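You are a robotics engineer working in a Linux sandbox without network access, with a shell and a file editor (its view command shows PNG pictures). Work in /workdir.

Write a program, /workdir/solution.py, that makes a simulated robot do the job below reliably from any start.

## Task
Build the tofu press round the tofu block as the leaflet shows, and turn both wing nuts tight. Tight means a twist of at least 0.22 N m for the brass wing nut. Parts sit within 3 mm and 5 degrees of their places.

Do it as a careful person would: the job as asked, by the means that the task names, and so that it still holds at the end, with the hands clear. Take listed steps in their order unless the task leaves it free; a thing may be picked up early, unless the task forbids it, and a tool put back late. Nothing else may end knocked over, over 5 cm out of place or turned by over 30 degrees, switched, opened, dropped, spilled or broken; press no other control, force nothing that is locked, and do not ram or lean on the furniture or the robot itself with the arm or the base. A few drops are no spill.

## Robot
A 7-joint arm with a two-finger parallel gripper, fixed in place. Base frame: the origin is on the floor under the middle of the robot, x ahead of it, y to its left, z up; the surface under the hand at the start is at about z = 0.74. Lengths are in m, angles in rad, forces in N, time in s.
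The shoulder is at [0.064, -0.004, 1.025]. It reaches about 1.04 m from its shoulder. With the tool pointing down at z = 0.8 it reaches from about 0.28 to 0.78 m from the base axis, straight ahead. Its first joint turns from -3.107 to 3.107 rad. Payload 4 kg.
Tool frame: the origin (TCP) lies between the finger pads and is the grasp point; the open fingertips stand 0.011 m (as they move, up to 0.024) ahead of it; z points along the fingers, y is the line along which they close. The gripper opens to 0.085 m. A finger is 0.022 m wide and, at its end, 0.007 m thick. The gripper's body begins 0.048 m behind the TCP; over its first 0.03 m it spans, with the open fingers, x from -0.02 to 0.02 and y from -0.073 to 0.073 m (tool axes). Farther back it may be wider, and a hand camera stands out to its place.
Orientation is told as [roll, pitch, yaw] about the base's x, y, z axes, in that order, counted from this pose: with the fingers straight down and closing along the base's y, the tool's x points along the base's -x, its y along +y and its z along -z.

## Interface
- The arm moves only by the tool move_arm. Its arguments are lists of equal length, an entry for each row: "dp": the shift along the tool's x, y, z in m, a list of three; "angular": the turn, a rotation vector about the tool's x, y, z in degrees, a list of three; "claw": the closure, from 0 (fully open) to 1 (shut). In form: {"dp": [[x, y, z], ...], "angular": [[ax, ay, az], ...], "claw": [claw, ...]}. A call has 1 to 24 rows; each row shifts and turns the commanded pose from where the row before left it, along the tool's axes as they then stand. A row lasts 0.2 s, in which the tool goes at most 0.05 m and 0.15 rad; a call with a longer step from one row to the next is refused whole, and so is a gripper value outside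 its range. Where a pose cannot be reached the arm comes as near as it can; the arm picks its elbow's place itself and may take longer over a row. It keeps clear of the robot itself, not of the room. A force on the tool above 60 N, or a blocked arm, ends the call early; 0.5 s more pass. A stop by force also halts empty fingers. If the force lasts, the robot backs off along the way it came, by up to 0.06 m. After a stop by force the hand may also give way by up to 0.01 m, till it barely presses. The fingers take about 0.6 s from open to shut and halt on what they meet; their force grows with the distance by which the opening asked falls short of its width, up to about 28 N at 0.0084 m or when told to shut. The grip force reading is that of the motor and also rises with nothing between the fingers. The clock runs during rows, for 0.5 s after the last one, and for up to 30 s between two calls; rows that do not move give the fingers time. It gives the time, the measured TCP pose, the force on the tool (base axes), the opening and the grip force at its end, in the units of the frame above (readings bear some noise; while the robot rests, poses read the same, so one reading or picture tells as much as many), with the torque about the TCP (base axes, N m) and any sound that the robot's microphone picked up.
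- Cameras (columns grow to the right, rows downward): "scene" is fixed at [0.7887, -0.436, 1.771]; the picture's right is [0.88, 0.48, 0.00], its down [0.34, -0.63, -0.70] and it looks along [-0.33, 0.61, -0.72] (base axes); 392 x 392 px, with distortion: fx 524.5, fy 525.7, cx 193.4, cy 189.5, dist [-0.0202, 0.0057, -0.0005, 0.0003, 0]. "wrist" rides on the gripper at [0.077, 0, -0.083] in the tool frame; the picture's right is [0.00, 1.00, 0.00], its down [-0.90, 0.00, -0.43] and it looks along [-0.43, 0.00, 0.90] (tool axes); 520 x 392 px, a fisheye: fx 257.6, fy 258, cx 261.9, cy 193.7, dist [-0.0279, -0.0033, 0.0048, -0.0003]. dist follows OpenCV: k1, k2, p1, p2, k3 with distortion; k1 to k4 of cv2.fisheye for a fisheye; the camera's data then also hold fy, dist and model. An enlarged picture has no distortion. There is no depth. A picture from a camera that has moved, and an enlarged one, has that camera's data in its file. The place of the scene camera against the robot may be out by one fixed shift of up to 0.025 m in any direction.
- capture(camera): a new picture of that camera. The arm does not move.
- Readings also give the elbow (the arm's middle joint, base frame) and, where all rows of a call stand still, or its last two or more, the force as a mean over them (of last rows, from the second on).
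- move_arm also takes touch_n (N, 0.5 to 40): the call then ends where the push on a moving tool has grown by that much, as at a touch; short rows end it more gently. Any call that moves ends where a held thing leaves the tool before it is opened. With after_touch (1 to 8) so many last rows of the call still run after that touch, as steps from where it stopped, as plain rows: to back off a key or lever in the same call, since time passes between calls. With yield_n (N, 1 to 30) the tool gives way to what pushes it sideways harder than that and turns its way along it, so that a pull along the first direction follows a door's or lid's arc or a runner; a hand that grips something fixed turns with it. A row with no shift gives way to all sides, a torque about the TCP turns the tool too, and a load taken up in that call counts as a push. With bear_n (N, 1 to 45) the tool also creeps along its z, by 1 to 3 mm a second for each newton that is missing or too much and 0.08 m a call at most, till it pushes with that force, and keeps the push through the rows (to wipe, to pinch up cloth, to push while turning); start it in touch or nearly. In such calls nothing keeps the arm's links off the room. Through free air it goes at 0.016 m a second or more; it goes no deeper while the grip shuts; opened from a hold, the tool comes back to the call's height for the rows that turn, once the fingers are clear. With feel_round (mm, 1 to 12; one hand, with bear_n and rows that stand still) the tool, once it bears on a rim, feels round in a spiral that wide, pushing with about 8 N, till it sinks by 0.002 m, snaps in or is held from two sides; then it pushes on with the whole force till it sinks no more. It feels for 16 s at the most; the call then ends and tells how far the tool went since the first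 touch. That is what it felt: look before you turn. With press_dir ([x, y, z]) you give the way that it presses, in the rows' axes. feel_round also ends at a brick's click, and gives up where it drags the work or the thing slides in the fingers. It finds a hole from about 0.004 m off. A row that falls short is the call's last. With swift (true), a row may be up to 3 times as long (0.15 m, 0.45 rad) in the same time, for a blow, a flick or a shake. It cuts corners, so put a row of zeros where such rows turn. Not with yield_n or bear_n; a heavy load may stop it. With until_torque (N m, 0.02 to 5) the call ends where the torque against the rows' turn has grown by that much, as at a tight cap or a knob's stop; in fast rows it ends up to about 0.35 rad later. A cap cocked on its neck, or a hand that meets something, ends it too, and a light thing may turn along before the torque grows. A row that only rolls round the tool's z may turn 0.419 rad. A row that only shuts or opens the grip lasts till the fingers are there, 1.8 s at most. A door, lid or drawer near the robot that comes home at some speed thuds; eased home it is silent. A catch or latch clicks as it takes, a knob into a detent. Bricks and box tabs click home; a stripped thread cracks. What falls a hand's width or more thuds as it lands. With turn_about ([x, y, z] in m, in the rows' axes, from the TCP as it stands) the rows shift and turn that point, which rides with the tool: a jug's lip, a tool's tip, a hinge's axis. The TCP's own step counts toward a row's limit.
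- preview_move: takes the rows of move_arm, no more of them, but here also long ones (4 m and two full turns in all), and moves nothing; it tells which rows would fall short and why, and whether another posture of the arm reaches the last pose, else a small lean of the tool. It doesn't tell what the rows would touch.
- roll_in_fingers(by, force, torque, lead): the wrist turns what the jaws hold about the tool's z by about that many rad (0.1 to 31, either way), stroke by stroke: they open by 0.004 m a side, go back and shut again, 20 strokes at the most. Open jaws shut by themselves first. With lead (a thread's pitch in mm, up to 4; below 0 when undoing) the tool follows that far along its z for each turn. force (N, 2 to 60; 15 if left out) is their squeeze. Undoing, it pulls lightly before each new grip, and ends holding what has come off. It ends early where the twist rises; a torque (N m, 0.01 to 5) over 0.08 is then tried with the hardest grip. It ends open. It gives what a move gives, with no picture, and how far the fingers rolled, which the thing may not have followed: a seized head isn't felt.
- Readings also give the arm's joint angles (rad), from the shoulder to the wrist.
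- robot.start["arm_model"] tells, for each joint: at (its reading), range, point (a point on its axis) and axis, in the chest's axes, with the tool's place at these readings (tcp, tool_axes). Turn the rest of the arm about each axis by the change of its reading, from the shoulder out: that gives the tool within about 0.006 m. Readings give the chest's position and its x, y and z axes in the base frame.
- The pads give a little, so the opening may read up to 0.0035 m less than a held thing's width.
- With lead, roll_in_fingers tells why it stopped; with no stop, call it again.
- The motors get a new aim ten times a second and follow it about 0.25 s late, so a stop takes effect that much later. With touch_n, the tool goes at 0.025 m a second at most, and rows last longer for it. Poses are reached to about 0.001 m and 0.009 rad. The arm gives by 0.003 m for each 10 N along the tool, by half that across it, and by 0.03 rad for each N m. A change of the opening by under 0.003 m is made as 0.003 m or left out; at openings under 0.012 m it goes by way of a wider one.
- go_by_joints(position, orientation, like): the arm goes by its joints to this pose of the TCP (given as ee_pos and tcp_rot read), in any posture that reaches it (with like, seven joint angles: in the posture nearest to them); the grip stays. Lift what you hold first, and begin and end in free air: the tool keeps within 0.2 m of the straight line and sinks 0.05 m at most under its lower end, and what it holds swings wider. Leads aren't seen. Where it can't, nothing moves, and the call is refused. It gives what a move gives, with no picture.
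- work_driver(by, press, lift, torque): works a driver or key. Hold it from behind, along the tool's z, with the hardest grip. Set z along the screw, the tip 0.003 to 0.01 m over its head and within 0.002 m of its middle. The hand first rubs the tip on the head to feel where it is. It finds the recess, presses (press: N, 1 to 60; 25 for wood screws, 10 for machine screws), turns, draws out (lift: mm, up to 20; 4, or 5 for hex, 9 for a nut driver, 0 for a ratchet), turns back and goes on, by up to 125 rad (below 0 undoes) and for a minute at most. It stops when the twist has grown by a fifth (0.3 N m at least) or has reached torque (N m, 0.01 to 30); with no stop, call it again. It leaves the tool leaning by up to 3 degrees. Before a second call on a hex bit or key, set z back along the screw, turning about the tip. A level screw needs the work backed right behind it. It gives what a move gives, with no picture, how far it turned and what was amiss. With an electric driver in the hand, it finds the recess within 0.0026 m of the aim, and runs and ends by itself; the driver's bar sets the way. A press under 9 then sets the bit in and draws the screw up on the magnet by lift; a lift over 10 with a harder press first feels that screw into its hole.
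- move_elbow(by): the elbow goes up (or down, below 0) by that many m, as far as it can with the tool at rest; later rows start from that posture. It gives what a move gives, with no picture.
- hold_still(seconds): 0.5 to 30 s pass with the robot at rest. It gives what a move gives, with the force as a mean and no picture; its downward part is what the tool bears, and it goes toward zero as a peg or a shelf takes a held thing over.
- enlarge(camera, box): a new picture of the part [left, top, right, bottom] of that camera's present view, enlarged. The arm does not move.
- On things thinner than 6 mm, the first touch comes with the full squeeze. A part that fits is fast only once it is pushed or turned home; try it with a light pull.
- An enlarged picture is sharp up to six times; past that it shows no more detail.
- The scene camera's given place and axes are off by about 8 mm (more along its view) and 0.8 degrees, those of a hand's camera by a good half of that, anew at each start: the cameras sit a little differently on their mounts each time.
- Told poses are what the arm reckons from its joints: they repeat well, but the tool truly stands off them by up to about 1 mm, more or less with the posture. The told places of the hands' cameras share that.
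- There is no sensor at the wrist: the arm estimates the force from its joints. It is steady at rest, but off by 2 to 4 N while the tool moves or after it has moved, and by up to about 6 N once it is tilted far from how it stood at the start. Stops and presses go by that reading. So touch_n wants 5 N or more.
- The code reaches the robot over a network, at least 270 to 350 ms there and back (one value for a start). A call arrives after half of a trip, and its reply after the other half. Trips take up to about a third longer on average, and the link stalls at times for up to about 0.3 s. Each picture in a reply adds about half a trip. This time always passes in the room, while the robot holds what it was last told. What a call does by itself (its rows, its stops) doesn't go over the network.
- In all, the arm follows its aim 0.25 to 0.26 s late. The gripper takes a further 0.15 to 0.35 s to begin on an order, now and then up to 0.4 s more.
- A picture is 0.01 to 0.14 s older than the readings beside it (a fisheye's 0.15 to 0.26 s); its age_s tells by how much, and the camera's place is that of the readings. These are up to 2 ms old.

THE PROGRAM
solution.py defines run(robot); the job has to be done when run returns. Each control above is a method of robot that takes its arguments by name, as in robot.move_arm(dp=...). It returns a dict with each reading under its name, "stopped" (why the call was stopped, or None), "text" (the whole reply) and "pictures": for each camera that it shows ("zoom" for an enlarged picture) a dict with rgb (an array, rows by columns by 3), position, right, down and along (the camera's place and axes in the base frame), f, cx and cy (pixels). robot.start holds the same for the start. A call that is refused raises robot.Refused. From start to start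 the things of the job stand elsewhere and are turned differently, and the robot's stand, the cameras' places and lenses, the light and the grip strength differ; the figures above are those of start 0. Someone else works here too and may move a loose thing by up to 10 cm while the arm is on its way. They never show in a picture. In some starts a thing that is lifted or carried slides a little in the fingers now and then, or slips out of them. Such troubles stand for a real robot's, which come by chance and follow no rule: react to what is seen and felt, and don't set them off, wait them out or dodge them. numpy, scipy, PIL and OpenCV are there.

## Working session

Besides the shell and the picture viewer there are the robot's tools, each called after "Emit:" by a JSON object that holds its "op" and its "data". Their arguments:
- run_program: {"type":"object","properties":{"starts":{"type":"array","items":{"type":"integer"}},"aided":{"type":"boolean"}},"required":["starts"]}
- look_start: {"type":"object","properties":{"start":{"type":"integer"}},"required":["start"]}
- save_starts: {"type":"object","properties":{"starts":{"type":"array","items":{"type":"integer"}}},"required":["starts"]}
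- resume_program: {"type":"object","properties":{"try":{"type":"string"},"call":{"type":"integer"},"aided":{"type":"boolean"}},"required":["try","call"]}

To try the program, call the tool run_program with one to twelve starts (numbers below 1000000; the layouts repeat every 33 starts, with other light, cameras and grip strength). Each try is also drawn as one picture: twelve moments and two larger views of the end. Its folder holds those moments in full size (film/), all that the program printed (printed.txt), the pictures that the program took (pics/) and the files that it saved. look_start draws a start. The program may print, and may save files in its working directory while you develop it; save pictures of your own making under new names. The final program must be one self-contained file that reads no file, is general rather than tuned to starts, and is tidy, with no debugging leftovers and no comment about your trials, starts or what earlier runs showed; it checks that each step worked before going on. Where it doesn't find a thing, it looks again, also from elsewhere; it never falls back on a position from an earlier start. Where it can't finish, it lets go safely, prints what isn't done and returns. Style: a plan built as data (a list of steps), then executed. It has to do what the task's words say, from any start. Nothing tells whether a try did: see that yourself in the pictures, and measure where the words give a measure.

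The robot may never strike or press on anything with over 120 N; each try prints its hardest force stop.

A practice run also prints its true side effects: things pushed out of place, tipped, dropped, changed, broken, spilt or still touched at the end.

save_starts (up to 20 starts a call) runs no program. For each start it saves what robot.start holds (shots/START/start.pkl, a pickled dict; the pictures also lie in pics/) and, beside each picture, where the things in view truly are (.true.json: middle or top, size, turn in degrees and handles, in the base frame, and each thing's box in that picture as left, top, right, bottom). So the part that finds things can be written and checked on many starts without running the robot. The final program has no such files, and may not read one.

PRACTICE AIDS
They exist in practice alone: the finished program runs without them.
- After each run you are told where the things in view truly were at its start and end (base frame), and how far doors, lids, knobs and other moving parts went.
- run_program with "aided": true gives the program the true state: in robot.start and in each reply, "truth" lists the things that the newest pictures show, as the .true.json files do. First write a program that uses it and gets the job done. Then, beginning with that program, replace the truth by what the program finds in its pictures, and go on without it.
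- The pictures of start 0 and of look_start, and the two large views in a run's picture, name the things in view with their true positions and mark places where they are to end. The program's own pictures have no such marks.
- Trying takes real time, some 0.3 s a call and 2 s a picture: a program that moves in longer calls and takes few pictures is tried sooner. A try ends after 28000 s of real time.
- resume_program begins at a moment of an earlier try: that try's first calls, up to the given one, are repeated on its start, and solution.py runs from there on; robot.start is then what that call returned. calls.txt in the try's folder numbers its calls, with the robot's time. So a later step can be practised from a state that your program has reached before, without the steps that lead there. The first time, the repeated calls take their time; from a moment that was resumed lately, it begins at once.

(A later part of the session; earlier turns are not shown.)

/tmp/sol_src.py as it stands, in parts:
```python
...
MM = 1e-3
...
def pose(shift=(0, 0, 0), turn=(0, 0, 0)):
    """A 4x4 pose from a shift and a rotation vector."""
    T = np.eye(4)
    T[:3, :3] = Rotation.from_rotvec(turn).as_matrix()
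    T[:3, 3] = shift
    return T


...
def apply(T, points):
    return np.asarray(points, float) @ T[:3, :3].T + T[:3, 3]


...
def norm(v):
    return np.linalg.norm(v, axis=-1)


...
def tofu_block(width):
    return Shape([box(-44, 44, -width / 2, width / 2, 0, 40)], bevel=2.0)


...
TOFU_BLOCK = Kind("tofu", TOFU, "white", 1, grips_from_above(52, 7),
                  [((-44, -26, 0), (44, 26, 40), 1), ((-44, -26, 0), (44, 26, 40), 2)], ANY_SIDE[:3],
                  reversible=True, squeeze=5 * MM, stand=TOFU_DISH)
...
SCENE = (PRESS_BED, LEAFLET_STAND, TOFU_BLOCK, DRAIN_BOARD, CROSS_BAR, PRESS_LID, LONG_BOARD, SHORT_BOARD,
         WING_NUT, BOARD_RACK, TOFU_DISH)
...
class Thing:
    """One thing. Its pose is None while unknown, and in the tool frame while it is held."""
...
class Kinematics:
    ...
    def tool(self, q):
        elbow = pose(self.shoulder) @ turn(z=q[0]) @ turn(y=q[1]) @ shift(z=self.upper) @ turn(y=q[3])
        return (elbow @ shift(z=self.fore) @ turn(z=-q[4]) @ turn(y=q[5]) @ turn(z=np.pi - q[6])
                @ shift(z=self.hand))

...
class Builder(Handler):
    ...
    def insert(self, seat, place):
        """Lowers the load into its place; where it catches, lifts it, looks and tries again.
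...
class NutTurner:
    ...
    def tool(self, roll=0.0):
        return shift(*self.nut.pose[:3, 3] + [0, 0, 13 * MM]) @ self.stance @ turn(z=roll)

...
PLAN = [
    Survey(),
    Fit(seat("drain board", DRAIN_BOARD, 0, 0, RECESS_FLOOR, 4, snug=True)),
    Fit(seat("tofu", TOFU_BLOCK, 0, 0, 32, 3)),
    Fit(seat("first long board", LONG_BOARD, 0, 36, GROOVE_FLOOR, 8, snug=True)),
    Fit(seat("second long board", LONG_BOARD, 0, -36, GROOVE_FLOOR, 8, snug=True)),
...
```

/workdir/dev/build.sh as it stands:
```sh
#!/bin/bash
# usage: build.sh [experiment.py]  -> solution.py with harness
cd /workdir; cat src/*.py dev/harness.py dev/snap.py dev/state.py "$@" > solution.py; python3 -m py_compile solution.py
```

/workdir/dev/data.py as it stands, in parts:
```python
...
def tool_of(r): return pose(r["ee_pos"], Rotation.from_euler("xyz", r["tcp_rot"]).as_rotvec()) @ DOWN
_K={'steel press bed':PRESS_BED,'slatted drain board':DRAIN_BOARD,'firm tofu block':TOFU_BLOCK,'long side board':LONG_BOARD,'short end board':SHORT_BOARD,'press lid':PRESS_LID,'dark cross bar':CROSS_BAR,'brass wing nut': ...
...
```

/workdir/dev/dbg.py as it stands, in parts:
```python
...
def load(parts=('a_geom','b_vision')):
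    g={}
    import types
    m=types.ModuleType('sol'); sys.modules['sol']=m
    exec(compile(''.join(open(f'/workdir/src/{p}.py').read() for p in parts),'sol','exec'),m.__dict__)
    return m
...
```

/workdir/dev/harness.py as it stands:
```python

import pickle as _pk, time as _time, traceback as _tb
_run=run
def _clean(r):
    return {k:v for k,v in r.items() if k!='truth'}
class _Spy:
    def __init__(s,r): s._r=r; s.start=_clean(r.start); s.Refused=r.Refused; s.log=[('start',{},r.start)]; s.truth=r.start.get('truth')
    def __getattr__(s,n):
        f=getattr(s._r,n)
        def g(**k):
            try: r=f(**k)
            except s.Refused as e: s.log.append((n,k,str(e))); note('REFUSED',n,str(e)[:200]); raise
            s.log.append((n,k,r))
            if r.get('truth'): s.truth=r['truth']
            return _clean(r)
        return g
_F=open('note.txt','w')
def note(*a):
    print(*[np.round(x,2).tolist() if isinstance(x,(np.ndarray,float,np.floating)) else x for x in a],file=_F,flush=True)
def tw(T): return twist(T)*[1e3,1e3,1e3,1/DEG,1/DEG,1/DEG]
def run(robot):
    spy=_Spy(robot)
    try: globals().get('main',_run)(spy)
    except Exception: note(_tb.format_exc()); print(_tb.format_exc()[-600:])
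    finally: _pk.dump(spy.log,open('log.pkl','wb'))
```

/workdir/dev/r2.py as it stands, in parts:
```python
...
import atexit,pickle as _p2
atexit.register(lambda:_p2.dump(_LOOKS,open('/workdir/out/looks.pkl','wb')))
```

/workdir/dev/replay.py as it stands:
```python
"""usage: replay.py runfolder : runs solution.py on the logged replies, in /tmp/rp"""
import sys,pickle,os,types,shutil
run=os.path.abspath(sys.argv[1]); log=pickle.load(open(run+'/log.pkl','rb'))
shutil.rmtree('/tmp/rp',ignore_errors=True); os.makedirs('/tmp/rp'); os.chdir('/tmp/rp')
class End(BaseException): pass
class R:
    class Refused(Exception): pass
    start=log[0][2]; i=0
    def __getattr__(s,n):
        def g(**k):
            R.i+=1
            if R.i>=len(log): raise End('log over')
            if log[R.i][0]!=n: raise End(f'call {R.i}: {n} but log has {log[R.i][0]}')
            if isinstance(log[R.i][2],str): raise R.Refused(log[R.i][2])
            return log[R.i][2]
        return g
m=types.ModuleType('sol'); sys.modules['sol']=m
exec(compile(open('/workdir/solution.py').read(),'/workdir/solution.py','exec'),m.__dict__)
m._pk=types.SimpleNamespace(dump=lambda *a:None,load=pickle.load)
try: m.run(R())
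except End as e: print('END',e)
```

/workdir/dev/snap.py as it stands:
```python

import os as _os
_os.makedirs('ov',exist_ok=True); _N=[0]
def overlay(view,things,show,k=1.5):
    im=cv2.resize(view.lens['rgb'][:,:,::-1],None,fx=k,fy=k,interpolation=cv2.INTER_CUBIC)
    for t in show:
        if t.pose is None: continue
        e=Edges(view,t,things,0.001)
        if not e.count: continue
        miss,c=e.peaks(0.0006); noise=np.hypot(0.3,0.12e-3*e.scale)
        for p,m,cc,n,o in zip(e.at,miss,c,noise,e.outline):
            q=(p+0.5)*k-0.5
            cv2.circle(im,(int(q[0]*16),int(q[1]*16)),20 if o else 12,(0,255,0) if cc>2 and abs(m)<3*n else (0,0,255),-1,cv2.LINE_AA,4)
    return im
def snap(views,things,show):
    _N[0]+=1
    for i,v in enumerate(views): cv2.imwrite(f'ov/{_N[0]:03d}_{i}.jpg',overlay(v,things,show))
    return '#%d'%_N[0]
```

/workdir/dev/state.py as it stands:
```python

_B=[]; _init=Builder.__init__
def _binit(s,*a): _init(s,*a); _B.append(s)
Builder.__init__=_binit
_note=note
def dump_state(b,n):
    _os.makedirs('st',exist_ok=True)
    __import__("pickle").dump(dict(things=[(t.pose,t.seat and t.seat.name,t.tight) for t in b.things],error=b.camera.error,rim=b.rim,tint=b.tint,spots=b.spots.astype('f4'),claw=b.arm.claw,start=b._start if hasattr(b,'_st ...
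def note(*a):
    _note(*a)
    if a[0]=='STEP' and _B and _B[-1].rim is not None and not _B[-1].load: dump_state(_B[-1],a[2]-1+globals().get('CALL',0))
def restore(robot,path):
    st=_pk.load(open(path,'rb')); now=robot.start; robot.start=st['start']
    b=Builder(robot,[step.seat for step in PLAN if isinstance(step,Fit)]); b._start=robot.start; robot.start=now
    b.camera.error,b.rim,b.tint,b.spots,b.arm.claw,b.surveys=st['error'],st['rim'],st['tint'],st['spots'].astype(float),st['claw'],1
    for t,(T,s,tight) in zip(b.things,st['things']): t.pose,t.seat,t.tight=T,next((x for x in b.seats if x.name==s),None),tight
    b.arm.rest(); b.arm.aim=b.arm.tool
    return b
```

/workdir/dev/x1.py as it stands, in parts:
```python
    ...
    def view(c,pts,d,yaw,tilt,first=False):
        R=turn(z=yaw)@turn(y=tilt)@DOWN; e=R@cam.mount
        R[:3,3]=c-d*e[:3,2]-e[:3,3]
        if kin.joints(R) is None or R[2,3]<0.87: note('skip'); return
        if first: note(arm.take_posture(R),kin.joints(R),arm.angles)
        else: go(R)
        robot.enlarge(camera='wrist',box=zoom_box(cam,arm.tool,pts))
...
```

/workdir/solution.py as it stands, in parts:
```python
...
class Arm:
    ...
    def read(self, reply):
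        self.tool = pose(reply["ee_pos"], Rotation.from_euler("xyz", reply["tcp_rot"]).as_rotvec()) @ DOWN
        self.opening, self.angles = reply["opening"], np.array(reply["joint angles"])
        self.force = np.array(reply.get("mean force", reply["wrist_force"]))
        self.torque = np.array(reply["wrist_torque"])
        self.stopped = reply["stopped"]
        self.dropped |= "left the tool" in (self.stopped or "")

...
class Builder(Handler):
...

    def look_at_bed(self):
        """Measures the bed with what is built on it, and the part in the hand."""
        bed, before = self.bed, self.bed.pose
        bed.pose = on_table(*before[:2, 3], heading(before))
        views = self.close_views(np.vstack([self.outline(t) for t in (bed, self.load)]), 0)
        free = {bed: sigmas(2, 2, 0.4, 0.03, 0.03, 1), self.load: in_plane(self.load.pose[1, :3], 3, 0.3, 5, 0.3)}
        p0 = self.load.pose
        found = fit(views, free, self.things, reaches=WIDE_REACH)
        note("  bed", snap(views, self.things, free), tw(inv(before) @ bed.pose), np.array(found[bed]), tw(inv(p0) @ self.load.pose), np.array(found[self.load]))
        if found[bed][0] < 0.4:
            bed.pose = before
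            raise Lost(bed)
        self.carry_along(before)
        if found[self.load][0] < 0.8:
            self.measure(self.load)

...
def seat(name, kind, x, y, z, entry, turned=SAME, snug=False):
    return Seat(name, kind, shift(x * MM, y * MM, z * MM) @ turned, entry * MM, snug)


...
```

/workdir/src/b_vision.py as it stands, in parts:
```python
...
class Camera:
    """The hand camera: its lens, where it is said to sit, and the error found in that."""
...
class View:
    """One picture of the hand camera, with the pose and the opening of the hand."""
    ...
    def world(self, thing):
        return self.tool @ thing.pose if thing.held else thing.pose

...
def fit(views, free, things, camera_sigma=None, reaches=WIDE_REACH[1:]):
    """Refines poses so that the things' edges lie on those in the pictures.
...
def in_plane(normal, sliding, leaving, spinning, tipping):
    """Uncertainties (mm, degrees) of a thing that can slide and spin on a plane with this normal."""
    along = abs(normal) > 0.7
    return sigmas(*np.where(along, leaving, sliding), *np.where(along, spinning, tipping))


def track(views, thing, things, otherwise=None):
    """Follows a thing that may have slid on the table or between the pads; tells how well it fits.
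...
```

View /tmp/a.png

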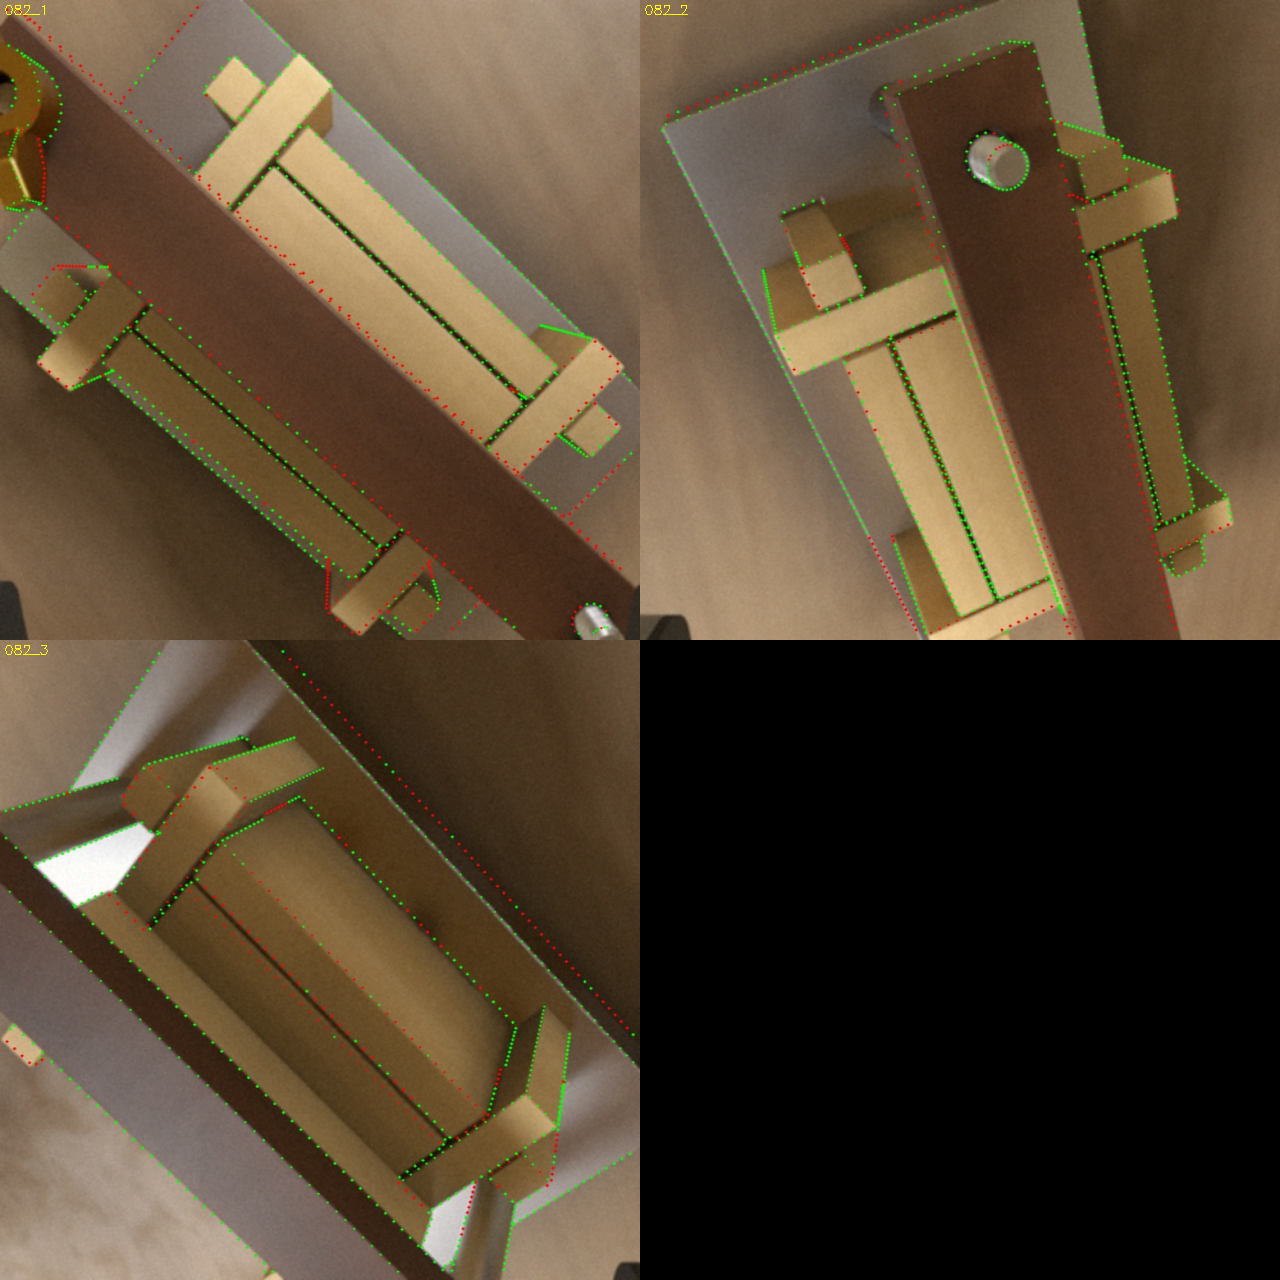

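```bash
cd /workdir && cat >> dev/state.py <<'EOF'

_LOOKS=[]
def _hook(cls,name):
    f=getattr(cls,name)
    def g(s,*a,**k):
        rec=dict(name=name,first=len(s.robot.log),error=s.camera.error,tint=s.tint,before=[(t.pose,t.held,t.seat and t.seat.name,t.shape.size[1]) for t in s.things],
                 thing=s.things.index(a[0]) if a and isinstance(a[0],Thing) else None,otherwise=a[1] if name=='measure' and len(a)>1 else None,spot=a[0] if name=='review' else None,opening=s.arm.opening)
        try: return f(s,*a,**k)
        finally:
            rec.update(last=len(s.robot.log),after=[t.pose for t in s.things]); _LOOKS.append(rec)
            __import__('pickle').dump(_LOOKS,open('looks.pkl','wb'))
    setattr(cls,name,g)
_hook(Handler,'measure'); _hook(Builder,'look_at_bed'); _hook(Lookout,'review')
EOF
sed -i 's#/tmp/rp#/tmp/rp_"+os.path.basename(run)+"#g' dev/replay.py && python3 - <<'EOF'
s=open('/workdir/dev/replay.py').read()
s=s.replace("""'/tmp/rp_"+os.path.basename(run)+"'""","OUT").replace("shutil.rmtree(","OUT='/tmp/rp_'+os.path.basename(run)\nshutil.rmtree(",1)
s=s.replace('"""usage: replay.py runfolder : runs solution.py on the logged replies, in /tmp/rp_"+os.path.basename(run)+""""','"""usage: replay.py runfolder : runs solution.py on the logged replies, in /tmp/rp_<folder>"""')
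open('/workdir/dev/replay.py','w').write(s)
EOF
head -5 dev/replay.py; dev/build.sh; export OMP_NUM_THREADS=1 OPENBLAS_NUM_THREADS=1; ls -la runs/035_start8/log.pkl; free -m; df -h /workdir | tail -1
( time python3 dev/replay.py runs/035_start8 ) > /tmp/r8.txt 2>&1 &
( time python3 dev/replay.py runs/035_start9 ) > /tmp/r9.txt 2>&1 ; wait; tail -5 /tmp/r8.txt /tmp/r9.txt
```

```text
"""usage: replay.py runfolder : runs solution.py on the logged replies, in /tmp/rp_<folder>"""
import sys,pickle,os,types,shutil
run=os.path.abspath(sys.argv[1]); log=pickle.load(open(run+'/log.pkl','rb'))
OUT='/tmp/rp_'+os.path.basename(run)
shutil.rmtree(OUT,ignore_errors=True); os.makedirs(OUT); os.chdir(OUT)
-rw-r--r-- 1 agent agent 197449967 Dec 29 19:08 runs/035_start8/log.pkl
               total        used        free      shared  buff/cache   available
Mem:            3987         367        3049          13         803        3619
Swap:              0           0           0
/dev/vda        252G  5.2G   77G   7% /tail: option used in invalid context -- 5
```

```bash
cd /workdir; tail -n 6 /tmp/r8.txt; tail -n 6 /tmp/r9.txt; ls -la /tmp/rp_035_start8 /tmp/rp_035_start9 | grep looks; export OMP_NUM_THREADS=1 OPENBLAS_NUM_THREADS=1; ( time python3 dev/replay.py runs/035_start10 ) > /tmp/r10.txt 2>&1; tail -n 6 /tmp/r10.txt; for s in 8 9 10; do cp /tmp/rp_035_start$s/looks.pkl runs/035_start$s/; done; python3 -c "
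import pickle
log=pickle.load(open('runs/035_start9/log.pkl','rb'))
for t in log[82][2]['truth']: print(t)"
```

```text
A wing nut is down on the bar with a twist of 0.63 N m.
The press is built and both wing nuts are tight.

real	2m47.037s
user	2m42.363s
sys	0m1.857s
A wing nut is down on the bar with a twist of 0.53 N m.
The press is built and both wing nuts are tight.

real	2m49.926s
user	2m45.648s
sys	0m1.817s
-rw-r--r-- 1 agent agent 117774 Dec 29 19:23 looks.pkl
-rw-r--r-- 1 agent agent 131272 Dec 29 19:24 looks.pkl
A wing nut is down on the bar with a twist of 0.43 N m.
The press is built and both wing nuts are tight.

real	3m1.982s
user	3m0.433s
sys	0m2.203s
{'name': 'steel press bed', 'centre': [0.426, 0.154, 0.805], 'size': [0.21, 0.124, 0.131], 'yaw': 178.0, 'tilt': 0, 'foot_top_z': [0.74, 0.871]}
{'name': 'slatted drain board', 'centre': [0.425, 0.155, 0.769], 'size': [0.092, 0.052, 0.014], 'yaw': 177.0, 'tilt': 5, 'foot_top_z': [0.758, 0.779]}
{'name': 'firm tofu block', 'centre': [0.453, -0.165, 0.765], 'size': [0.088, 0.052, 0.04], 'yaw': -99.0, 'tilt': 0, 'foot_top_z': [0.745, 0.785]}
{'name': 'long side board', 'centre': [0.637, 0.388, 0.78], 'size': [0.144, 0.012, 0.068], 'yaw': -102.0, 'tilt': 0, 'foot_top_z': [0.746, 0.814]}
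{'name': 'long side board', 'centre': [0.686, 0.378, 0.78], 'size': [0.144, 0.012, 0.068], 'yaw': -102.0, 'tilt': 0, 'foot_top_z': [0.746, 0.814]}
{'name': 'short end board', 'centre': [0.539, 0.409, 0.776], 'size': [0.108, 0.012, 0.06], 'yaw': -102.0, 'tilt': 0, 'foot_top_z': [0.746, 0.806]}
{'name': 'short end board', 'centre': [0.588, 0.399, 0.776], 'size': [0.108, 0.012, 0.06], 'yaw': -102.0, 'tilt': 0, 'foot_top_z': [0.746, 0.806]}
{'name': 'press lid', 'centre': [0.406, -0.372, 0.755], 'size': [0.122, 0.057, 0.03], 'yaw': 126.0, 'tilt': 0, 'foot_top_z': [0.74, 0.77]}
{'name': 'dark cross bar', 'centre': [0.66, -0.253, 0.747], 'size': [0.208, 0.028, 0.014], 'yaw': 49.0, 'tilt': 0, 'foot_top_z': [0.74, 0.754]}
{'name': 'brass wing nut', 'centre': [0.321, 0.402, 0.749], 'size': [0.046, 0.018, 0.024], 'yaw': 122.0, 'tilt': 90, 'foot_top_z': [0.74, 0.758]}
{'name': 'brass wing nut', 'centre': [0.519, 0.259, 0.749], 'size': [0.046, 0.018, 0.024], 'yaw': -19.0, 'tilt': 90, 'foot_top_z': [0.74, 0.758]}
{'name': 'board rack', 'centre': [0.612, 0.394, 0.749], 'size': [0.13, 0.188, 0.018], 'yaw': -102.0, 'tilt': 0, 'foot_top_z': [0.74, 0.758]}
{'name': 'blue tofu dish', 'centre': [0.453, -0.165, 0.745], 'size': [0.15, 0.11, 0.011], 'yaw': -96.0, 'tilt': 0, 'foot_top_z': [0.74, 0.751]}
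{'name': 'leaflet', 'centre': [0.837, 0.102, 0.873], 'size': [0.42, 0.193, 0.265], 'yaw': -89.0, 'tilt': 0, 'foot_top_z': [0.74, 1.005]}
```

```bash
cd /workdir && cat > dev/looks.py <<'EOF'
import sys; sys.path.insert(0,'/workdir/dev')
from data import *
NAME={v:k for k,v in S_K.items()} if 0 else None
import data
NAME={v:k for k,v in data._K.items()}
SEATS={s.seat.name:s.seat for s in PLAN if isinstance(s,Fit)}
def load(run):
    log=pickle.load(open(f'/workdir/runs/{run}/log.pkl','rb')); return log,pickle.load(open(f'/workdir/runs/{run}/looks.pkl','rb'))
def scene(log,rec):
    st=log[0][2]; cam=Camera(st['pictures']['wrist'],tool_of(st)); cam.error=rec['error']
    things=[Thing(k) for k in SCENE for _ in range(k.count)]
    for t,(T,h,s,w) in zip(things,rec['before']):
        t.pose,t.held,t.seat=T,h,SEATS.get(s)
        if t.kind is TOFU_BLOCK and abs(w-.052)>1e-4: t.shape=tofu_block(w/MM)
    views=[];op=rec['opening'];truth=None
    for n,k,r in log[rec['first']:rec['last']]:
        if isinstance(r,str): continue
        op=r.get('opening',op); p=r.get('pictures') or {}
        if n in('enlarge','capture'): views.append(View(p.get('zoom') or p['wrist'],cam,op)); truth=r.get('truth')
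    return things,views,truth
def err(view,t,truth):
    T=view.world(t); c=apply(T,t.shape.middle)
    o=min([x for x in truth if x['name']==NAME[t.kind]],key=lambda x:norm(x['centre']-c),default=None)
    if o is None: return np.full(4,np.nan)
    return np.r_[view.tool[:3,:3].T@(c-o['centre'])*1e3, np.degrees(np.arccos(np.clip(T[2,2],-1,1)))-o['tilt']]
EOF
cat > dev/t30.py <<'EOF'
from looks import *
for run in sys.argv[1:]:
    log,looks=load(run); chain=None; print(run)
    for rec in looks:
        if rec['name']=='review' or not any(b[1] for b in rec['before']): continue
        things,views,truth=scene(log,rec); k=[t.held for t in things].index(True); t=things[k]
        if rec['name']=='look_at_bed': things[0].pose=rec['after'][0]
        if chain is None or chain[0]!=k or not np.allclose(chain[2],t.pose): prior=t.pose; new='*'
        else: prior=chain[1]; new=' '
        t.pose=prior; e0=err(views[0],t,truth)
        s1=fit(views,{t:in_plane(t.pose[1,:3],.12,.12,.12,.12)},things)[t][0]; T1=t.pose; e1=err(views[0],t,truth)
        t.pose=prior; s2=track(views,t,things,rec['otherwise']); T2=t.pose; e2=err(views[0],t,truth)
        t.pose=rec['after'][k]; e3=err(views[0],t,truth)
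        chain=(k,T1 if s1>s2-.1 else T2,rec['after'][k])
        f=lambda e:' '.join('%4.1f'%x for x in e)
        print(new,rec['first'],t.name[:5],rec['name'][0],'prior',f(e0),'| tight %.2f'%s1,f(e1),'| free %.2f'%s2,f(e2),'| was',f(e3),'' if s1>s2-.1 else 'FREE')
EOF
export OMP_NUM_THREADS=1; cd dev; python3 t30.py 035_start8 > /tmp/e8.txt & python3 t30.py 035_start9 > /tmp/e9.txt; wait; cat /tmp/e8.txt; head -40 /tmp/e9.txt
```

```text
035_start8
* 72 drain m prior -1.1 -0.9  0.9  0.6 | tight 0.87 -1.3 -0.8  0.7  0.6 | free 0.85 -1.1 -0.7  0.3  0.5 | was -1.1 -0.7  0.3  0.5 
  79 drain m prior -0.1 -1.3  1.1  0.2 | tight 0.93 -0.1 -1.3  1.1  0.1 | free 0.92  0.1 -1.4  0.8  0.6 | was  0.1 -1.4  0.7  0.6 
  82 drain m prior  0.4 -0.8  0.1  0.1 | tight 0.91  0.4 -0.8  0.0  0.1 | free 0.89  0.7 -0.9 -0.4  0.7 | was  0.7 -0.9 -0.4  0.7 
* 96 drain m prior  0.1 -1.2  0.1  0.5 | tight 0.93 -0.2 -1.1 -0.1  0.5 | free 0.93 -0.4 -1.1 -0.0  1.2 | was -0.4 -1.1 -0.0  1.2 
  100 drain m prior -1.1 -1.0  0.1 -0.3 | tight 0.96 -1.2 -0.9 -0.1 -0.3 | free 0.95 -1.0 -0.9 -0.3 -0.2 | was -2.0 -0.9  0.5  0.2 
  102 drain l prior -1.1 -1.0 -0.2 -0.3 | tight 0.91 -1.0 -1.0 -0.1 -0.3 | free 0.90 -1.0 -1.0 -0.1 -0.2 | was -1.6 -1.1  1.4  3.0 
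  105 drain l prior -0.9 -1.0  0.4 -0.1 | tight 0.94 -0.9 -1.0  0.4 -0.2 | free 0.88 -0.5 -1.1  0.1 -0.4 | was -1.3 -1.1  1.8  2.6 
  109 drain l prior -1.1 -1.2  0.1 -0.7 | tight 0.91 -1.1 -1.1  0.1 -0.7 | free 0.92 -1.3 -1.1  1.2  1.9 | was  0.5 -1.8 -0.2 -1.2 
  113 drain l prior -0.8 -0.7 -0.2 -0.2 | tight 0.88 -0.8 -0.8 -0.3 -0.2 | free 0.86 -0.2 -0.9 -0.9 -0.8 | was  0.9 -1.1 -0.7 -0.9 
  117 drain l prior -0.3 -0.9 -0.2 -0.3 | tight 0.88 -0.3 -0.9 -0.2 -0.4 | free 0.85  0.0 -0.9 -0.5 -0.8 | was  1.9 -1.4 -1.8 -0.5 
* 157 tofu m prior -1.6 -1.0  1.4  0.2 | tight 0.95 -1.9 -0.9  1.2  0.2 | free 0.97 -2.1 -0.9  1.0  0.2 | was -2.1 -0.9  1.0  0.2 
  164 tofu m prior -0.4 -0.5 -3.3 -0.6 | tight 0.30 -0.4 -0.5 -3.3 -0.6 | free 0.97 -0.7 -0.7  0.4 -0.5 | was -0.7 -0.8  0.5 -0.6 FREE
  166 tofu l prior -0.7 -0.7  0.6 -0.5 | tight 0.93 -0.7 -0.8  0.6 -0.5 | free 0.92 -0.6 -0.8  0.4 -0.1 | was -0.7 -0.8  0.7 -0.5 
  169 tofu l prior -0.2 -0.8  1.3 -0.6 | tight 0.95 -0.3 -0.9  1.3 -0.6 | free 0.92 -0.2 -0.9  1.0 -0.5 | was -0.2 -0.9  1.0 -0.6 
  173 tofu l prior -0.6 -1.2  0.8 -0.6 | tight 0.97 -0.6 -1.2  0.8 -0.6 | free 0.97 -0.6 -1.2  1.0 -0.7 | was -0.6 -1.2  0.9 -0.7 
* 209 long  m prior  1.6  0.8  1.0  0.3 | tight 0.99  1.6  0.8  1.0  0.3 | free 1.00  1.2  0.7  0.9  0.2 | was  1.2  0.7  0.9  0.2 
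  216 long  m prior -0.8 -0.5 -7.2  1.5 | tight 0.70 -0.8 -0.5 -7.2  1.5 | free 0.94  0.2 -0.4 -0.4  0.0 | was  0.2 -0.5 -0.3  0.0 FREE
  218 long  l prior  0.1 -0.4 -0.3  0.0 | tight 0.95  0.2 -0.4 -0.3 -0.0 | free 0.95  0.1 -0.4 -0.3 -0.0 | was  0.1 -0.4 -0.3 -0.0 
  221 long  l prior  0.1 -0.6  0.4  0.4 | tight 0.95  0.1 -0.6  0.4  0.4 | free 0.93  0.0 -0.6  0.9  0.4 | was  0.0 -0.6  0.9  0.4 
  225 long  l prior -0.0 -0.9 -0.7  0.5 | tight 0.94 -0.0 -0.9 -0.6  0.5 | free 0.93 -0.3 -0.9  0.1  0.6 | was -0.3 -0.9  0.1  0.6 
* 262 long  m prior  0.2  0.9 -4.4 -1.4 | tight 0.84  0.3  0.9 -4.4 -1.4 | free 0.98  1.0  0.8 -0.2 -0.1 | was  1.0  0.8 -0.2 -0.1 FREE
  269 long  m prior -0.5 -0.6 -3.9  1.6 | tight 0.79 -0.5 -0.6 -3.9  1.6 | free 0.98  0.6 -0.6  0.1 -0.4 | was  0.6 -0.6  0.1 -0.4 FREE
  271 long  l prior -0.0 -1.3  0.0 -0.4 | tight 1.00 -0.1 -1.3  0.0 -0.4 | free 0.99 -0.0 -1.3 -0.1 -0.5 | was -0.0 -1.3 -0.1 -0.5 
  274 long  l prior -0.3 -1.0  0.1  0.6 | tight 0.98 -0.4 -1.0  0.0  0.6 | free 0.95 -0.3 -1.0 -0.1  0.5 | was -0.3 -1.0 -0.1  0.5 
  278 long  l prior  0.2 -1.0  0.1  0.6 | tight 0.99  0.2 -1.0  0.1  0.6 | free 0.94  0.3 -1.0 -0.2  0.5 | was  0.3 -1.1 -0.2  0.5 
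* 315 short m prior  0.7  0.5 -0.6 -0.8 | tight 0.95  0.7  0.4 -0.5 -0.8 | free 0.97  0.3  0.3  0.1 -0.4 | was  0.3  0.3  0.1 -0.4 
  321 short m prior  1.5  0.9 -1.3  0.2 | tight 0.94  1.5  0.9 -1.3  0.2 | free 0.96  1.1  0.8 -0.7  0.2 | was  1.1  0.8 -0.7  0.2 
  323 short l prior  1.5  0.9 -1.3  0.2 | tight 0.93  1.5  0.8 -1.3  0.2 | free 0.94  1.3  0.8 -1.0  0.1 | was  1.3  0.7 -1.0  0.1 
  325 short l prior  0.6  0.8 -0.4  0.2 | tight 0.93  0.6  0.7 -0.5  0.2 | free 0.94  0.6  0.7 -0.5  0.1 | was  0.6  0.6 -0.5  0.1 
  328 short l prior  1.2  0.8 -0.3  0.2 | tight 1.00  1.3  0.7 -0.3  0.1 | free 0.95  0.7  0.6  0.7  0.2 | was  0.8  0.6  0.6  0.3 
* 403 short m prior  0.5  0.6 -0.9 -0.8 | tight 0.99  0.6  0.6 -0.9 -0.9 | free 1.00  0.9  0.5 -0.6 -0.5 | was  0.9  0.5 -0.6 -0.5 
  409 short m prior  0.5  0.3 -0.2  0.5 | tight 1.00  0.5  0.3 -0.2  0.4 | free 1.00  0.8  0.2  0.1  0.2 | was  0.8  0.1  0.1  0.0 
  411 short l prior  0.5  0.3 -0.2  0.4 | tight 0.93  0.5  0.2 -0.2  0.5 | free 0.95  1.0  0.1 -0.2  0.4 | was  0.9 -0.1  0.0  0.1 
  413 short l prior -0.1  0.4 -0.9  0.5 | tight 0.99 -0.1  0.4 -0.9  0.5 | free 0.96  0.5  0.3 -1.1  0.6 | was  0.5  0.2 -1.1  0.1 
  416 short l prior  0.7  0.3 -0.6  0.5 | tight 0.95  0.7  0.3 -0.5  0.4 | free 0.89  1.0  0.3 -0.2  0.1 | was  1.3  0.2 -0.5  0.1 
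* 494 lid m prior -1.0 -1.3 -0.5  0.4 | tight 0.85 -1.0 -1.3 -0.5  0.4 | free 1.00 -1.0 -1.1 -0.7  0.9 | was -1.0 -1.1 -0.7  0.9 FREE
  500 lid m prior -0.2 -0.6 -1.0 -0.8 | tight 1.00 -0.2 -0.6 -1.0 -0.9 | free 0.99 -0.4 -0.7 -0.4 -0.7 | was -0.4 -0.7 -0.4 -0.7 
  502 lid l prior -0.2 -0.6 -1.0 -0.9 | tight 1.00 -0.2 -0.6 -1.0 -0.9 | free 1.00 -0.4 -0.7 -0.5 -0.6 | was -0.4 -0.7 -0.5 -0.6 
  505 lid l prior -0.2 -0.4 -1.1  0.5 | tight 0.92 -0.2 -0.5 -1.1  0.5 | free 0.93 -0.4 -0.6 -0.5  0.2 | was -0.5 -0.6 -0.4  0.2 
  509 lid l prior -0.2 -0.6 -0.6  0.6 | tight 1.00 -0.2 -0.6 -0.5  0.6 | free 1.00  0.1 -0.6 -0.8  0.7 | was  0.0 -0.6 -0.7  0.7 
* 548 cross m prior  1.8  0.7 -0.0  0.0 | tight 0.89  1.8  0.7 -0.0  0.0 | free 0.97  1.3  0.7 -0.0  0.1 | was  1.3  0.7 -0.0  0.1 
  553 cross m prior  0.8 -0.4  0.3  0.3 | tight 0.91  0.8 -0.4  0.3  0.3 | free 0.98  0.3 -0.4  0.1  0.2 | was  0.3 -0.4  0.1  0.2 
  556 cross l prior  0.8 -0.4  0.3  0.3 | tight 0.93  0.8 -0.4  0.3  0.2 | free 0.98  0.3 -0.4  0.1  0.2 | was  0.3 -0.4  0.1  0.1 
  560 cross l prior  0.8 -0.4 -0.0  0.2 | tight 0.94  0.8 -0.4 -0.0  0.2 | free 1.00  0.3 -0.4 -0.0  0.2 | was  0.3 -0.4 -0.0  0.2 
  565 cross l prior  0.9 -0.7  0.6  0.2 | tight 0.94  0.9 -0.7  0.6  0.2 | free 1.00  0.4 -0.7  0.6  0.2 | was  0.4 -0.7  0.6  0.1 
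* 600 wing  m prior -0.3  0.9  0.3  0.1 | tight 0.76 -0.3  0.9  0.3  0.1 | free 0.85  1.1  0.9 -1.5  1.3 | was  1.1  0.9 -1.5  1.3 
  604 wing  m prior -0.3 -0.8  1.3  0.2 | tight 0.77 -0.3 -0.9  1.3  0.2 | free 0.93  0.8 -0.9 -0.1 -0.9 | was  1.0 -0.8 -0.4 -0.9 FREE
  606 wing  m prior  0.9 -0.7  0.0 -0.9 | tight 0.92  0.9 -0.7  0.0 -0.9 | free 0.84  0.7 -0.7  0.4 -0.6 | was  0.8 -0.7  0.4 -0.5 
* 619 wing  m prior  0.2 -0.6  0.4  0.2 | tight 0.79  0.1 -0.6  0.4  0.2 | free 0.98 -0.1 -0.6  0.2  0.8 | was -0.1 -0.6  0.2  0.8 FREE
  622 wing  m prior -0.5 -0.7 -0.1 -0.9 | tight 0.95 -0.5 -0.7 -0.1 -0.9 | free 0.99 -0.3 -0.6 -0.4 -0.9 | was -0.3 -0.6 -0.4 -0.9 
  623 wing  l prior -0.5 -0.7 -0.1 -0.9 | tight 0.98 -0.5 -0.7 -0.1 -0.9 | free 0.96  0.4 -0.7 -1.1 -0.8 | was  0.4 -0.7 -1.1 -0.9 
  626 wing  l prior  0.5 -1.2 -0.2 -0.9 | tight 0.96  0.5 -1.2 -0.2 -0.9 | free 0.96  0.4 -1.3 -0.1 -0.8 | was  0.5 -1.3 -0.2 -0.8 
  630 wing  l prior  0.6 -1.2 -0.4 -2.7 | tight 0.88  0.5 -1.2 -0.4 -2.7 | free 0.99  0.4 -1.1 -0.5 -1.3 | was  0.7 -1.1 -0.8 -1.5 FREE
  634 wing  l prior  0.3 -1.0 -1.0 -0.7 | tight 0.99  0.3 -1.0 -1.0 -0.7 | free 0.98  0.1 -1.0 -0.8 -0.7 | was  0.1 -1.0 -0.9 -0.7 
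  638 wing  l prior  0.0 -1.1 -0.8  0.2 | tight 0.97  0.1 -1.1 -0.7  0.2 | free 0.99  0.1 -1.1 -0.7  0.8 | was  0.2 -1.1 -0.8  0.9 
* 782 wing  m prior  0.9 -0.1 -0.3 -0.9 | tight 0.81  0.8 -0.0 -0.4 -0.9 | free 0.87  0.4 -0.1 -0.5  0.1 | was  0.4 -0.1 -0.5  0.1 
  787 wing  m prior -1.5 -0.8  0.4 -1.3 | tight 0.93 -1.6 -0.8  0.3 -1.2 | free 0.89 -2.0 -0.9  0.4 -0.0 | was -2.0 -0.9  0.4  0.0 
  789 wing  m prior -1.2 -0.3 -0.2 -1.3 | tight 0.94 -1.3 -0.4 -0.3 -1.3 | free 0.92 -1.5 -0.4 -0.2 -0.2 | was -1.5 -0.4 -0.3  0.1 
* 802 wing  m prior -2.1 -1.0  1.0  0.9 | tight 0.22 -2.1 -1.0  1.0  0.9 | free 0.85 -1.6 -0.8  1.1  0.6 | was -1.6 -0.8  1.1  0.6 FREE
  806 wing  m prior -0.1 -1.0  1.0 -0.9 | tight 0.87 -0.1 -1.1  1.0 -0.9 | free 0.87  0.2 -1.0  0.6 -0.7 | was  0.2 -1.0  0.6 -0.7 
  808 wing  m prior -0.1 -0.6  0.8 -0.9 | tight 0.89 -0.1 -0.6  0.8 -0.9 | free 0.91  0.0 -0.7  0.8 -0.5 | was  0.3 -0.6  0.3 -0.8 
* 821 wing  m prior  0.3 -0.6  0.2  0.9 | tight 0.95  0.3 -0.6  0.2  0.9 | free 0.99  1.2 -0.6 -1.2  1.3 | was  1.2 -0.6 -1.2  1.3 
  826 wing  m prior -0.1 -0.3  0.7 -0.6 | tight 0.96 -0.1 -0.3  0.7 -0.6 | free 0.98  1.2 -0.3 -1.1 -1.0 | was  1.3 -0.2 -1.3 -1.0 
  827 wing  l prior -0.1 -0.2  0.6 -0.6 | tight 0.99 -0.1 -0.2  0.6 -0.6 | free 1.00  0.8 -0.3 -0.6 -0.3 | was  1.0 -0.3 -1.0 -0.4 
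  830 wing  l prior  0.6 -0.3  0.8 -0.8 | tight 1.00  0.6 -0.3  0.8 -0.8 | free 1.00  0.9 -0.4  0.3 -0.6 | was  1.5 -0.3 -0.5 -0.8 
  835 wing  l prior -0.1 -0.2  0.1  1.0 | tight 1.00 -0.1 -0.2  0.1  1.0 | free 1.00  0.2 -0.2 -0.4  0.7 | was  0.7 -0.2 -1.0  0.9 
035_start9
* 67 drain m prior  1.7 -0.9  0.4  0.2 | tight 0.48  1.3 -0.8  0.1  0.2 | free 0.88  0.9  0.1  0.1  0.9 | was  0.9  0.1  0.1  0.9 FREE
  73 drain m prior  0.2  0.2  0.3 -1.1 | tight 0.92  0.3  0.3  0.4 -1.1 | free 0.95  0.1  0.3  0.6 -0.7 | was  0.1  0.3  0.6 -0.7 
  75 drain l prior  0.3  0.3  0.4 -1.1 | tight 0.84  0.3  0.3  0.4 -1.1 | free 0.83  0.1  0.3  0.5 -1.0 | was  0.2  0.3  0.5 -1.0 
  78 drain l prior  0.3  0.7  0.3 -1.1 | tight 0.85  0.3  0.7  0.3 -1.1 | free 0.94  0.5  0.6  0.1 -1.2 | was  0.6  0.6  0.0 -1.3 
  82 drain l prior  0.4  1.0  0.1 -1.0 | tight 0.87  0.4  0.9  0.1 -1.1 | free 0.88  0.8  0.8 -0.3 -1.7 | was  1.8  1.2 -2.2 -2.0 
  86 drain l prior  0.4  0.8 -0.2 -0.2 | tight 0.87  0.4  0.8 -0.2 -0.2 | free 0.90  0.7  0.9 -0.5 -0.6 | was  0.7  0.9 -0.6 -0.8 
  89 drain l prior  1.6  0.4 -0.5 -0.2 | tight 0.85  1.6  0.4 -0.5 -0.3 | free 0.85  1.8  0.4 -0.8 -0.7 | was  1.9  0.4 -0.8 -0.8 
  93 drain l prior  0.8  0.4 -0.0 -0.4 | tight 0.82  0.8  0.3 -0.0 -0.5 | free 0.88  1.1  0.1 -0.4 -1.3 | was  2.1  0.6 -2.3 -2.0 
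  97 drain l prior  0.3  0.3 -0.4 -0.5 | tight 0.87  0.3  0.2 -0.3 -0.6 | free 0.94  0.5  0.1 -0.6 -1.3 | was  0.6  0.1 -0.7 -1.5 
  100 drain l prior  0.6  0.1 -0.3 -0.0 | tight 0.86  0.6  0.1 -0.3 -0.1 | free 0.90  0.7  0.0 -0.4 -0.5 | was  0.7  0.0 -0.4 -0.5 
  104 drain l prior  0.5 -0.1  0.1 -0.9 | tight 0.82  0.5 -0.0  0.2 -0.9 | free 0.90  1.5 -0.6 -1.8 -1.8 | was  1.4 -0.6 -1.7 -1.7 
  108 drain l prior  0.4  0.2 -0.1 -0.3 | tight 0.91  0.4  0.2 -0.1 -0.3 | free 0.88  0.4  0.2 -0.1 -0.7 | was  0.5  0.1 -0.2 -0.9 
  111 drain l prior  1.2  1.0 -0.3 -0.3 | tight 0.91  1.2  1.0 -0.3 -0.4 | free 0.88  1.3  1.0 -0.4 -0.7 | was  1.4  1.0 -0.5 -0.8 
  115 drain l prior  0.7  0.8 -0.3  0.0 | tight 0.86  0.6  0.8 -0.3 -0.1 | free 0.89  0.9  0.8 -0.5 -0.8 | was  2.0  1.2 -2.7 -2.5 
  119 drain l prior  0.9 -0.1 -0.0 -0.7 | tight 0.83  0.9 -0.1  0.0 -0.7 | free 0.90  1.2 -0.1 -0.3 -1.7 | was  1.3 -0.0 -0.4 -1.8 
  122 drain l prior  1.1  0.4 -0.3 -0.1 | tight 0.93  1.1  0.3 -0.3 -0.2 | free 0.94  1.2  0.3 -0.4 -0.7 | was  1.3  0.3 -0.5 -0.7 
  126 drain l prior  0.8  0.2 -0.6  0.2 | tight 0.77  0.8  0.2 -0.6  0.1 | free 0.84  1.1 -0.0 -0.9 -0.9 | was  2.1  0.4 -2.9 -1.8 
  130 drain l prior  1.2  0.4  0.2 -0.3 | tight 0.77  1.2  0.5  0.2 -0.3 | free 0.89  1.5  0.7 -0.2 -1.2 | was  1.5  0.7 -0.2 -1.4 FREE
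  133 drain l prior  0.6  1.3  0.1 -1.0 | tight 0.83  0.7  1.3  0.1 -1.0 | free 0.84  0.7  1.2  0.1 -0.8 | was  0.6  1.2  0.2 -0.7 
  137 drain l prior  0.7  0.8 -0.1 -1.6 | tight 0.83  0.7  0.8 -0.1 -1.6 | free 0.86  1.7  0.4 -2.1 -2.6 | was  1.7  0.4 -2.0 -2.2 
* 209 drain m prior  1.8 -0.5  0.5  0.4 | tight 0.60  1.3 -0.4 -0.0  0.4 | free 0.93 -0.9  0.2  0.2  0.2 | was -0.9  0.2  0.2  0.2 FREE
  213 drain m prior -1.6  0.7  0.5 -0.0 | tight 0.94 -1.6  0.8  0.5 -0.0 | free 0.94 -1.5  0.8  0.4 -0.1 | was -1.5  0.8  0.4 -0.1 
  215 drain l prior -1.5  0.7  0.4 -0.0 | tight 0.89 -1.4  0.7  0.5  0.0 | free 0.91 -1.4  0.7  0.6  0.2 | was -1.4  0.7  0.6  0.2 
  218 drain l prior -0.9  0.3  0.3  0.0 | tight 0.88 -0.9  0.3  0.4  0.0 | free 0.88  1.5  0.4 -0.5 -0.9 | was  1.4  0.4 -0.5 -0.8 
  221 drain l prior -1.3  0.7  0.8 -0.2 | tight 0.86 -1.3  0.7  0.8 -0.2 | free 0.92  1.0  0.6 -0.1 -1.0 | was  1.0  0.6 -0.1 -1.0 
  225 drain l prior -1.1  0.6  0.8 -0.3 | tight 0.71 -1.1  0.5  0.8 -0.4 | free 0.88  2.5  0.5 -2.3 -2.4 | was  2.4  0.5 -2.3 -2.4 FREE
  229 drain l prior  2.1  0.2 -2.5 -2.1 | tight 0.72  2.1  0.3 -2.5 -2.1 | free 0.90  0.9  0.1 -0.3 -1.4 | was  0.9  0.1 -0.3 -1.4 FREE
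  232 drain l prior  0.8  0.6 -0.1 -0.9 | tight 0.90  0.9  0.5 -0.1 -0.9 | free 0.88  0.8  0.5 -0.1 -0.7 | was  0.8  0.5 -0.1 -0.7 
  236 drain l prior  0.6 -0.1 -0.4 -1.5 | tight 0.87  0.6  0.0 -0.4 -1.5 | free 0.85  0.5  0.2 -0.2 -1.2 | was  1.2 -0.5 -1.8 -1.4 
* 308 tofu m prior  0.3 -1.0 -0.2  0.4 | tight 0.57  0.2 -0.9 -0.3  0.4 | free 1.00 -0.9 -0.3  1.1  0.3 | was -0.9 -0.3  1.1  0.3 FREE
  315 tofu m prior -1.1  1.0  1.1  0.3 | tight 1.00 -1.1  1.1  1.2  0.3 | free 0.99 -1.2  1.1  1.5  0.3 | was -1.2  1.1  1.5  0.3 
  317 tofu l prior -1.1  1.0  1.2  0.3 | tight 1.00 -1.1  1.0  1.2  0.4 | free 0.99 -1.2  1.0  1.6  0.4 | was -1.2  1.1  1.6  0.4 
  320 tofu l prior -0.6  0.2  1.3  0.3 | tight 0.97 -0.6  0.1  1.4  0.3 | free 0.97 -0.7  0.1  1.9  0.5 | was -0.7  0.1  2.0  0.5 
  324 tofu l prior -0.9  0.5  1.1 -0.7 | tight 0.99 -0.8  0.5  1.2 -0.7 | free 0.99 -1.0  0.6  1.6 -0.8 | was -1.0  0.6  1.6 -0.8 
* 363 long  m prior -0.0  0.7 -0.3  0.4 | tight 0.48 -0.1  0.9 -0.3  0.3 | free 0.95  1.4  1.3 -1.1  0.9 | was  1.4  1.3 -1.1  0.9 FREE
  367 long  m prior  1.7  1.1 -1.0 -1.4 | tight 0.94  1.7  1.0 -1.0 -1.4 | free 0.92 -0.3  1.0  0.8 -0.5 | was -0.3  1.0  0.8 -0.5 
  369 long  l prior  1.7  0.0 -0.8 -1.4 | tight 0.92  1.7 -0.0 -0.8 -1.4 | free 0.95 -0.3 -0.0  1.0 -0.5 | was -0.3 -0.1  0.9 -0.5 
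  372 long  l prior  1.6  0.5 -1.1 -0.4 | tight 0.85  1.6  0.6 -1.1 -0.4 | free 1.00 -0.3  0.6  0.7  0.5 | was -0.3  0.5  0.7  0.5 FREE
  376 long  l prior -0.2 -0.0  0.5  0.5 | tight 0.93 -0.2 -0.0  0.5  0.4 | free 0.95 -0.2 -0.0  0.6  0.3 | was -0.2 -0.0  0.6  0.3 
```

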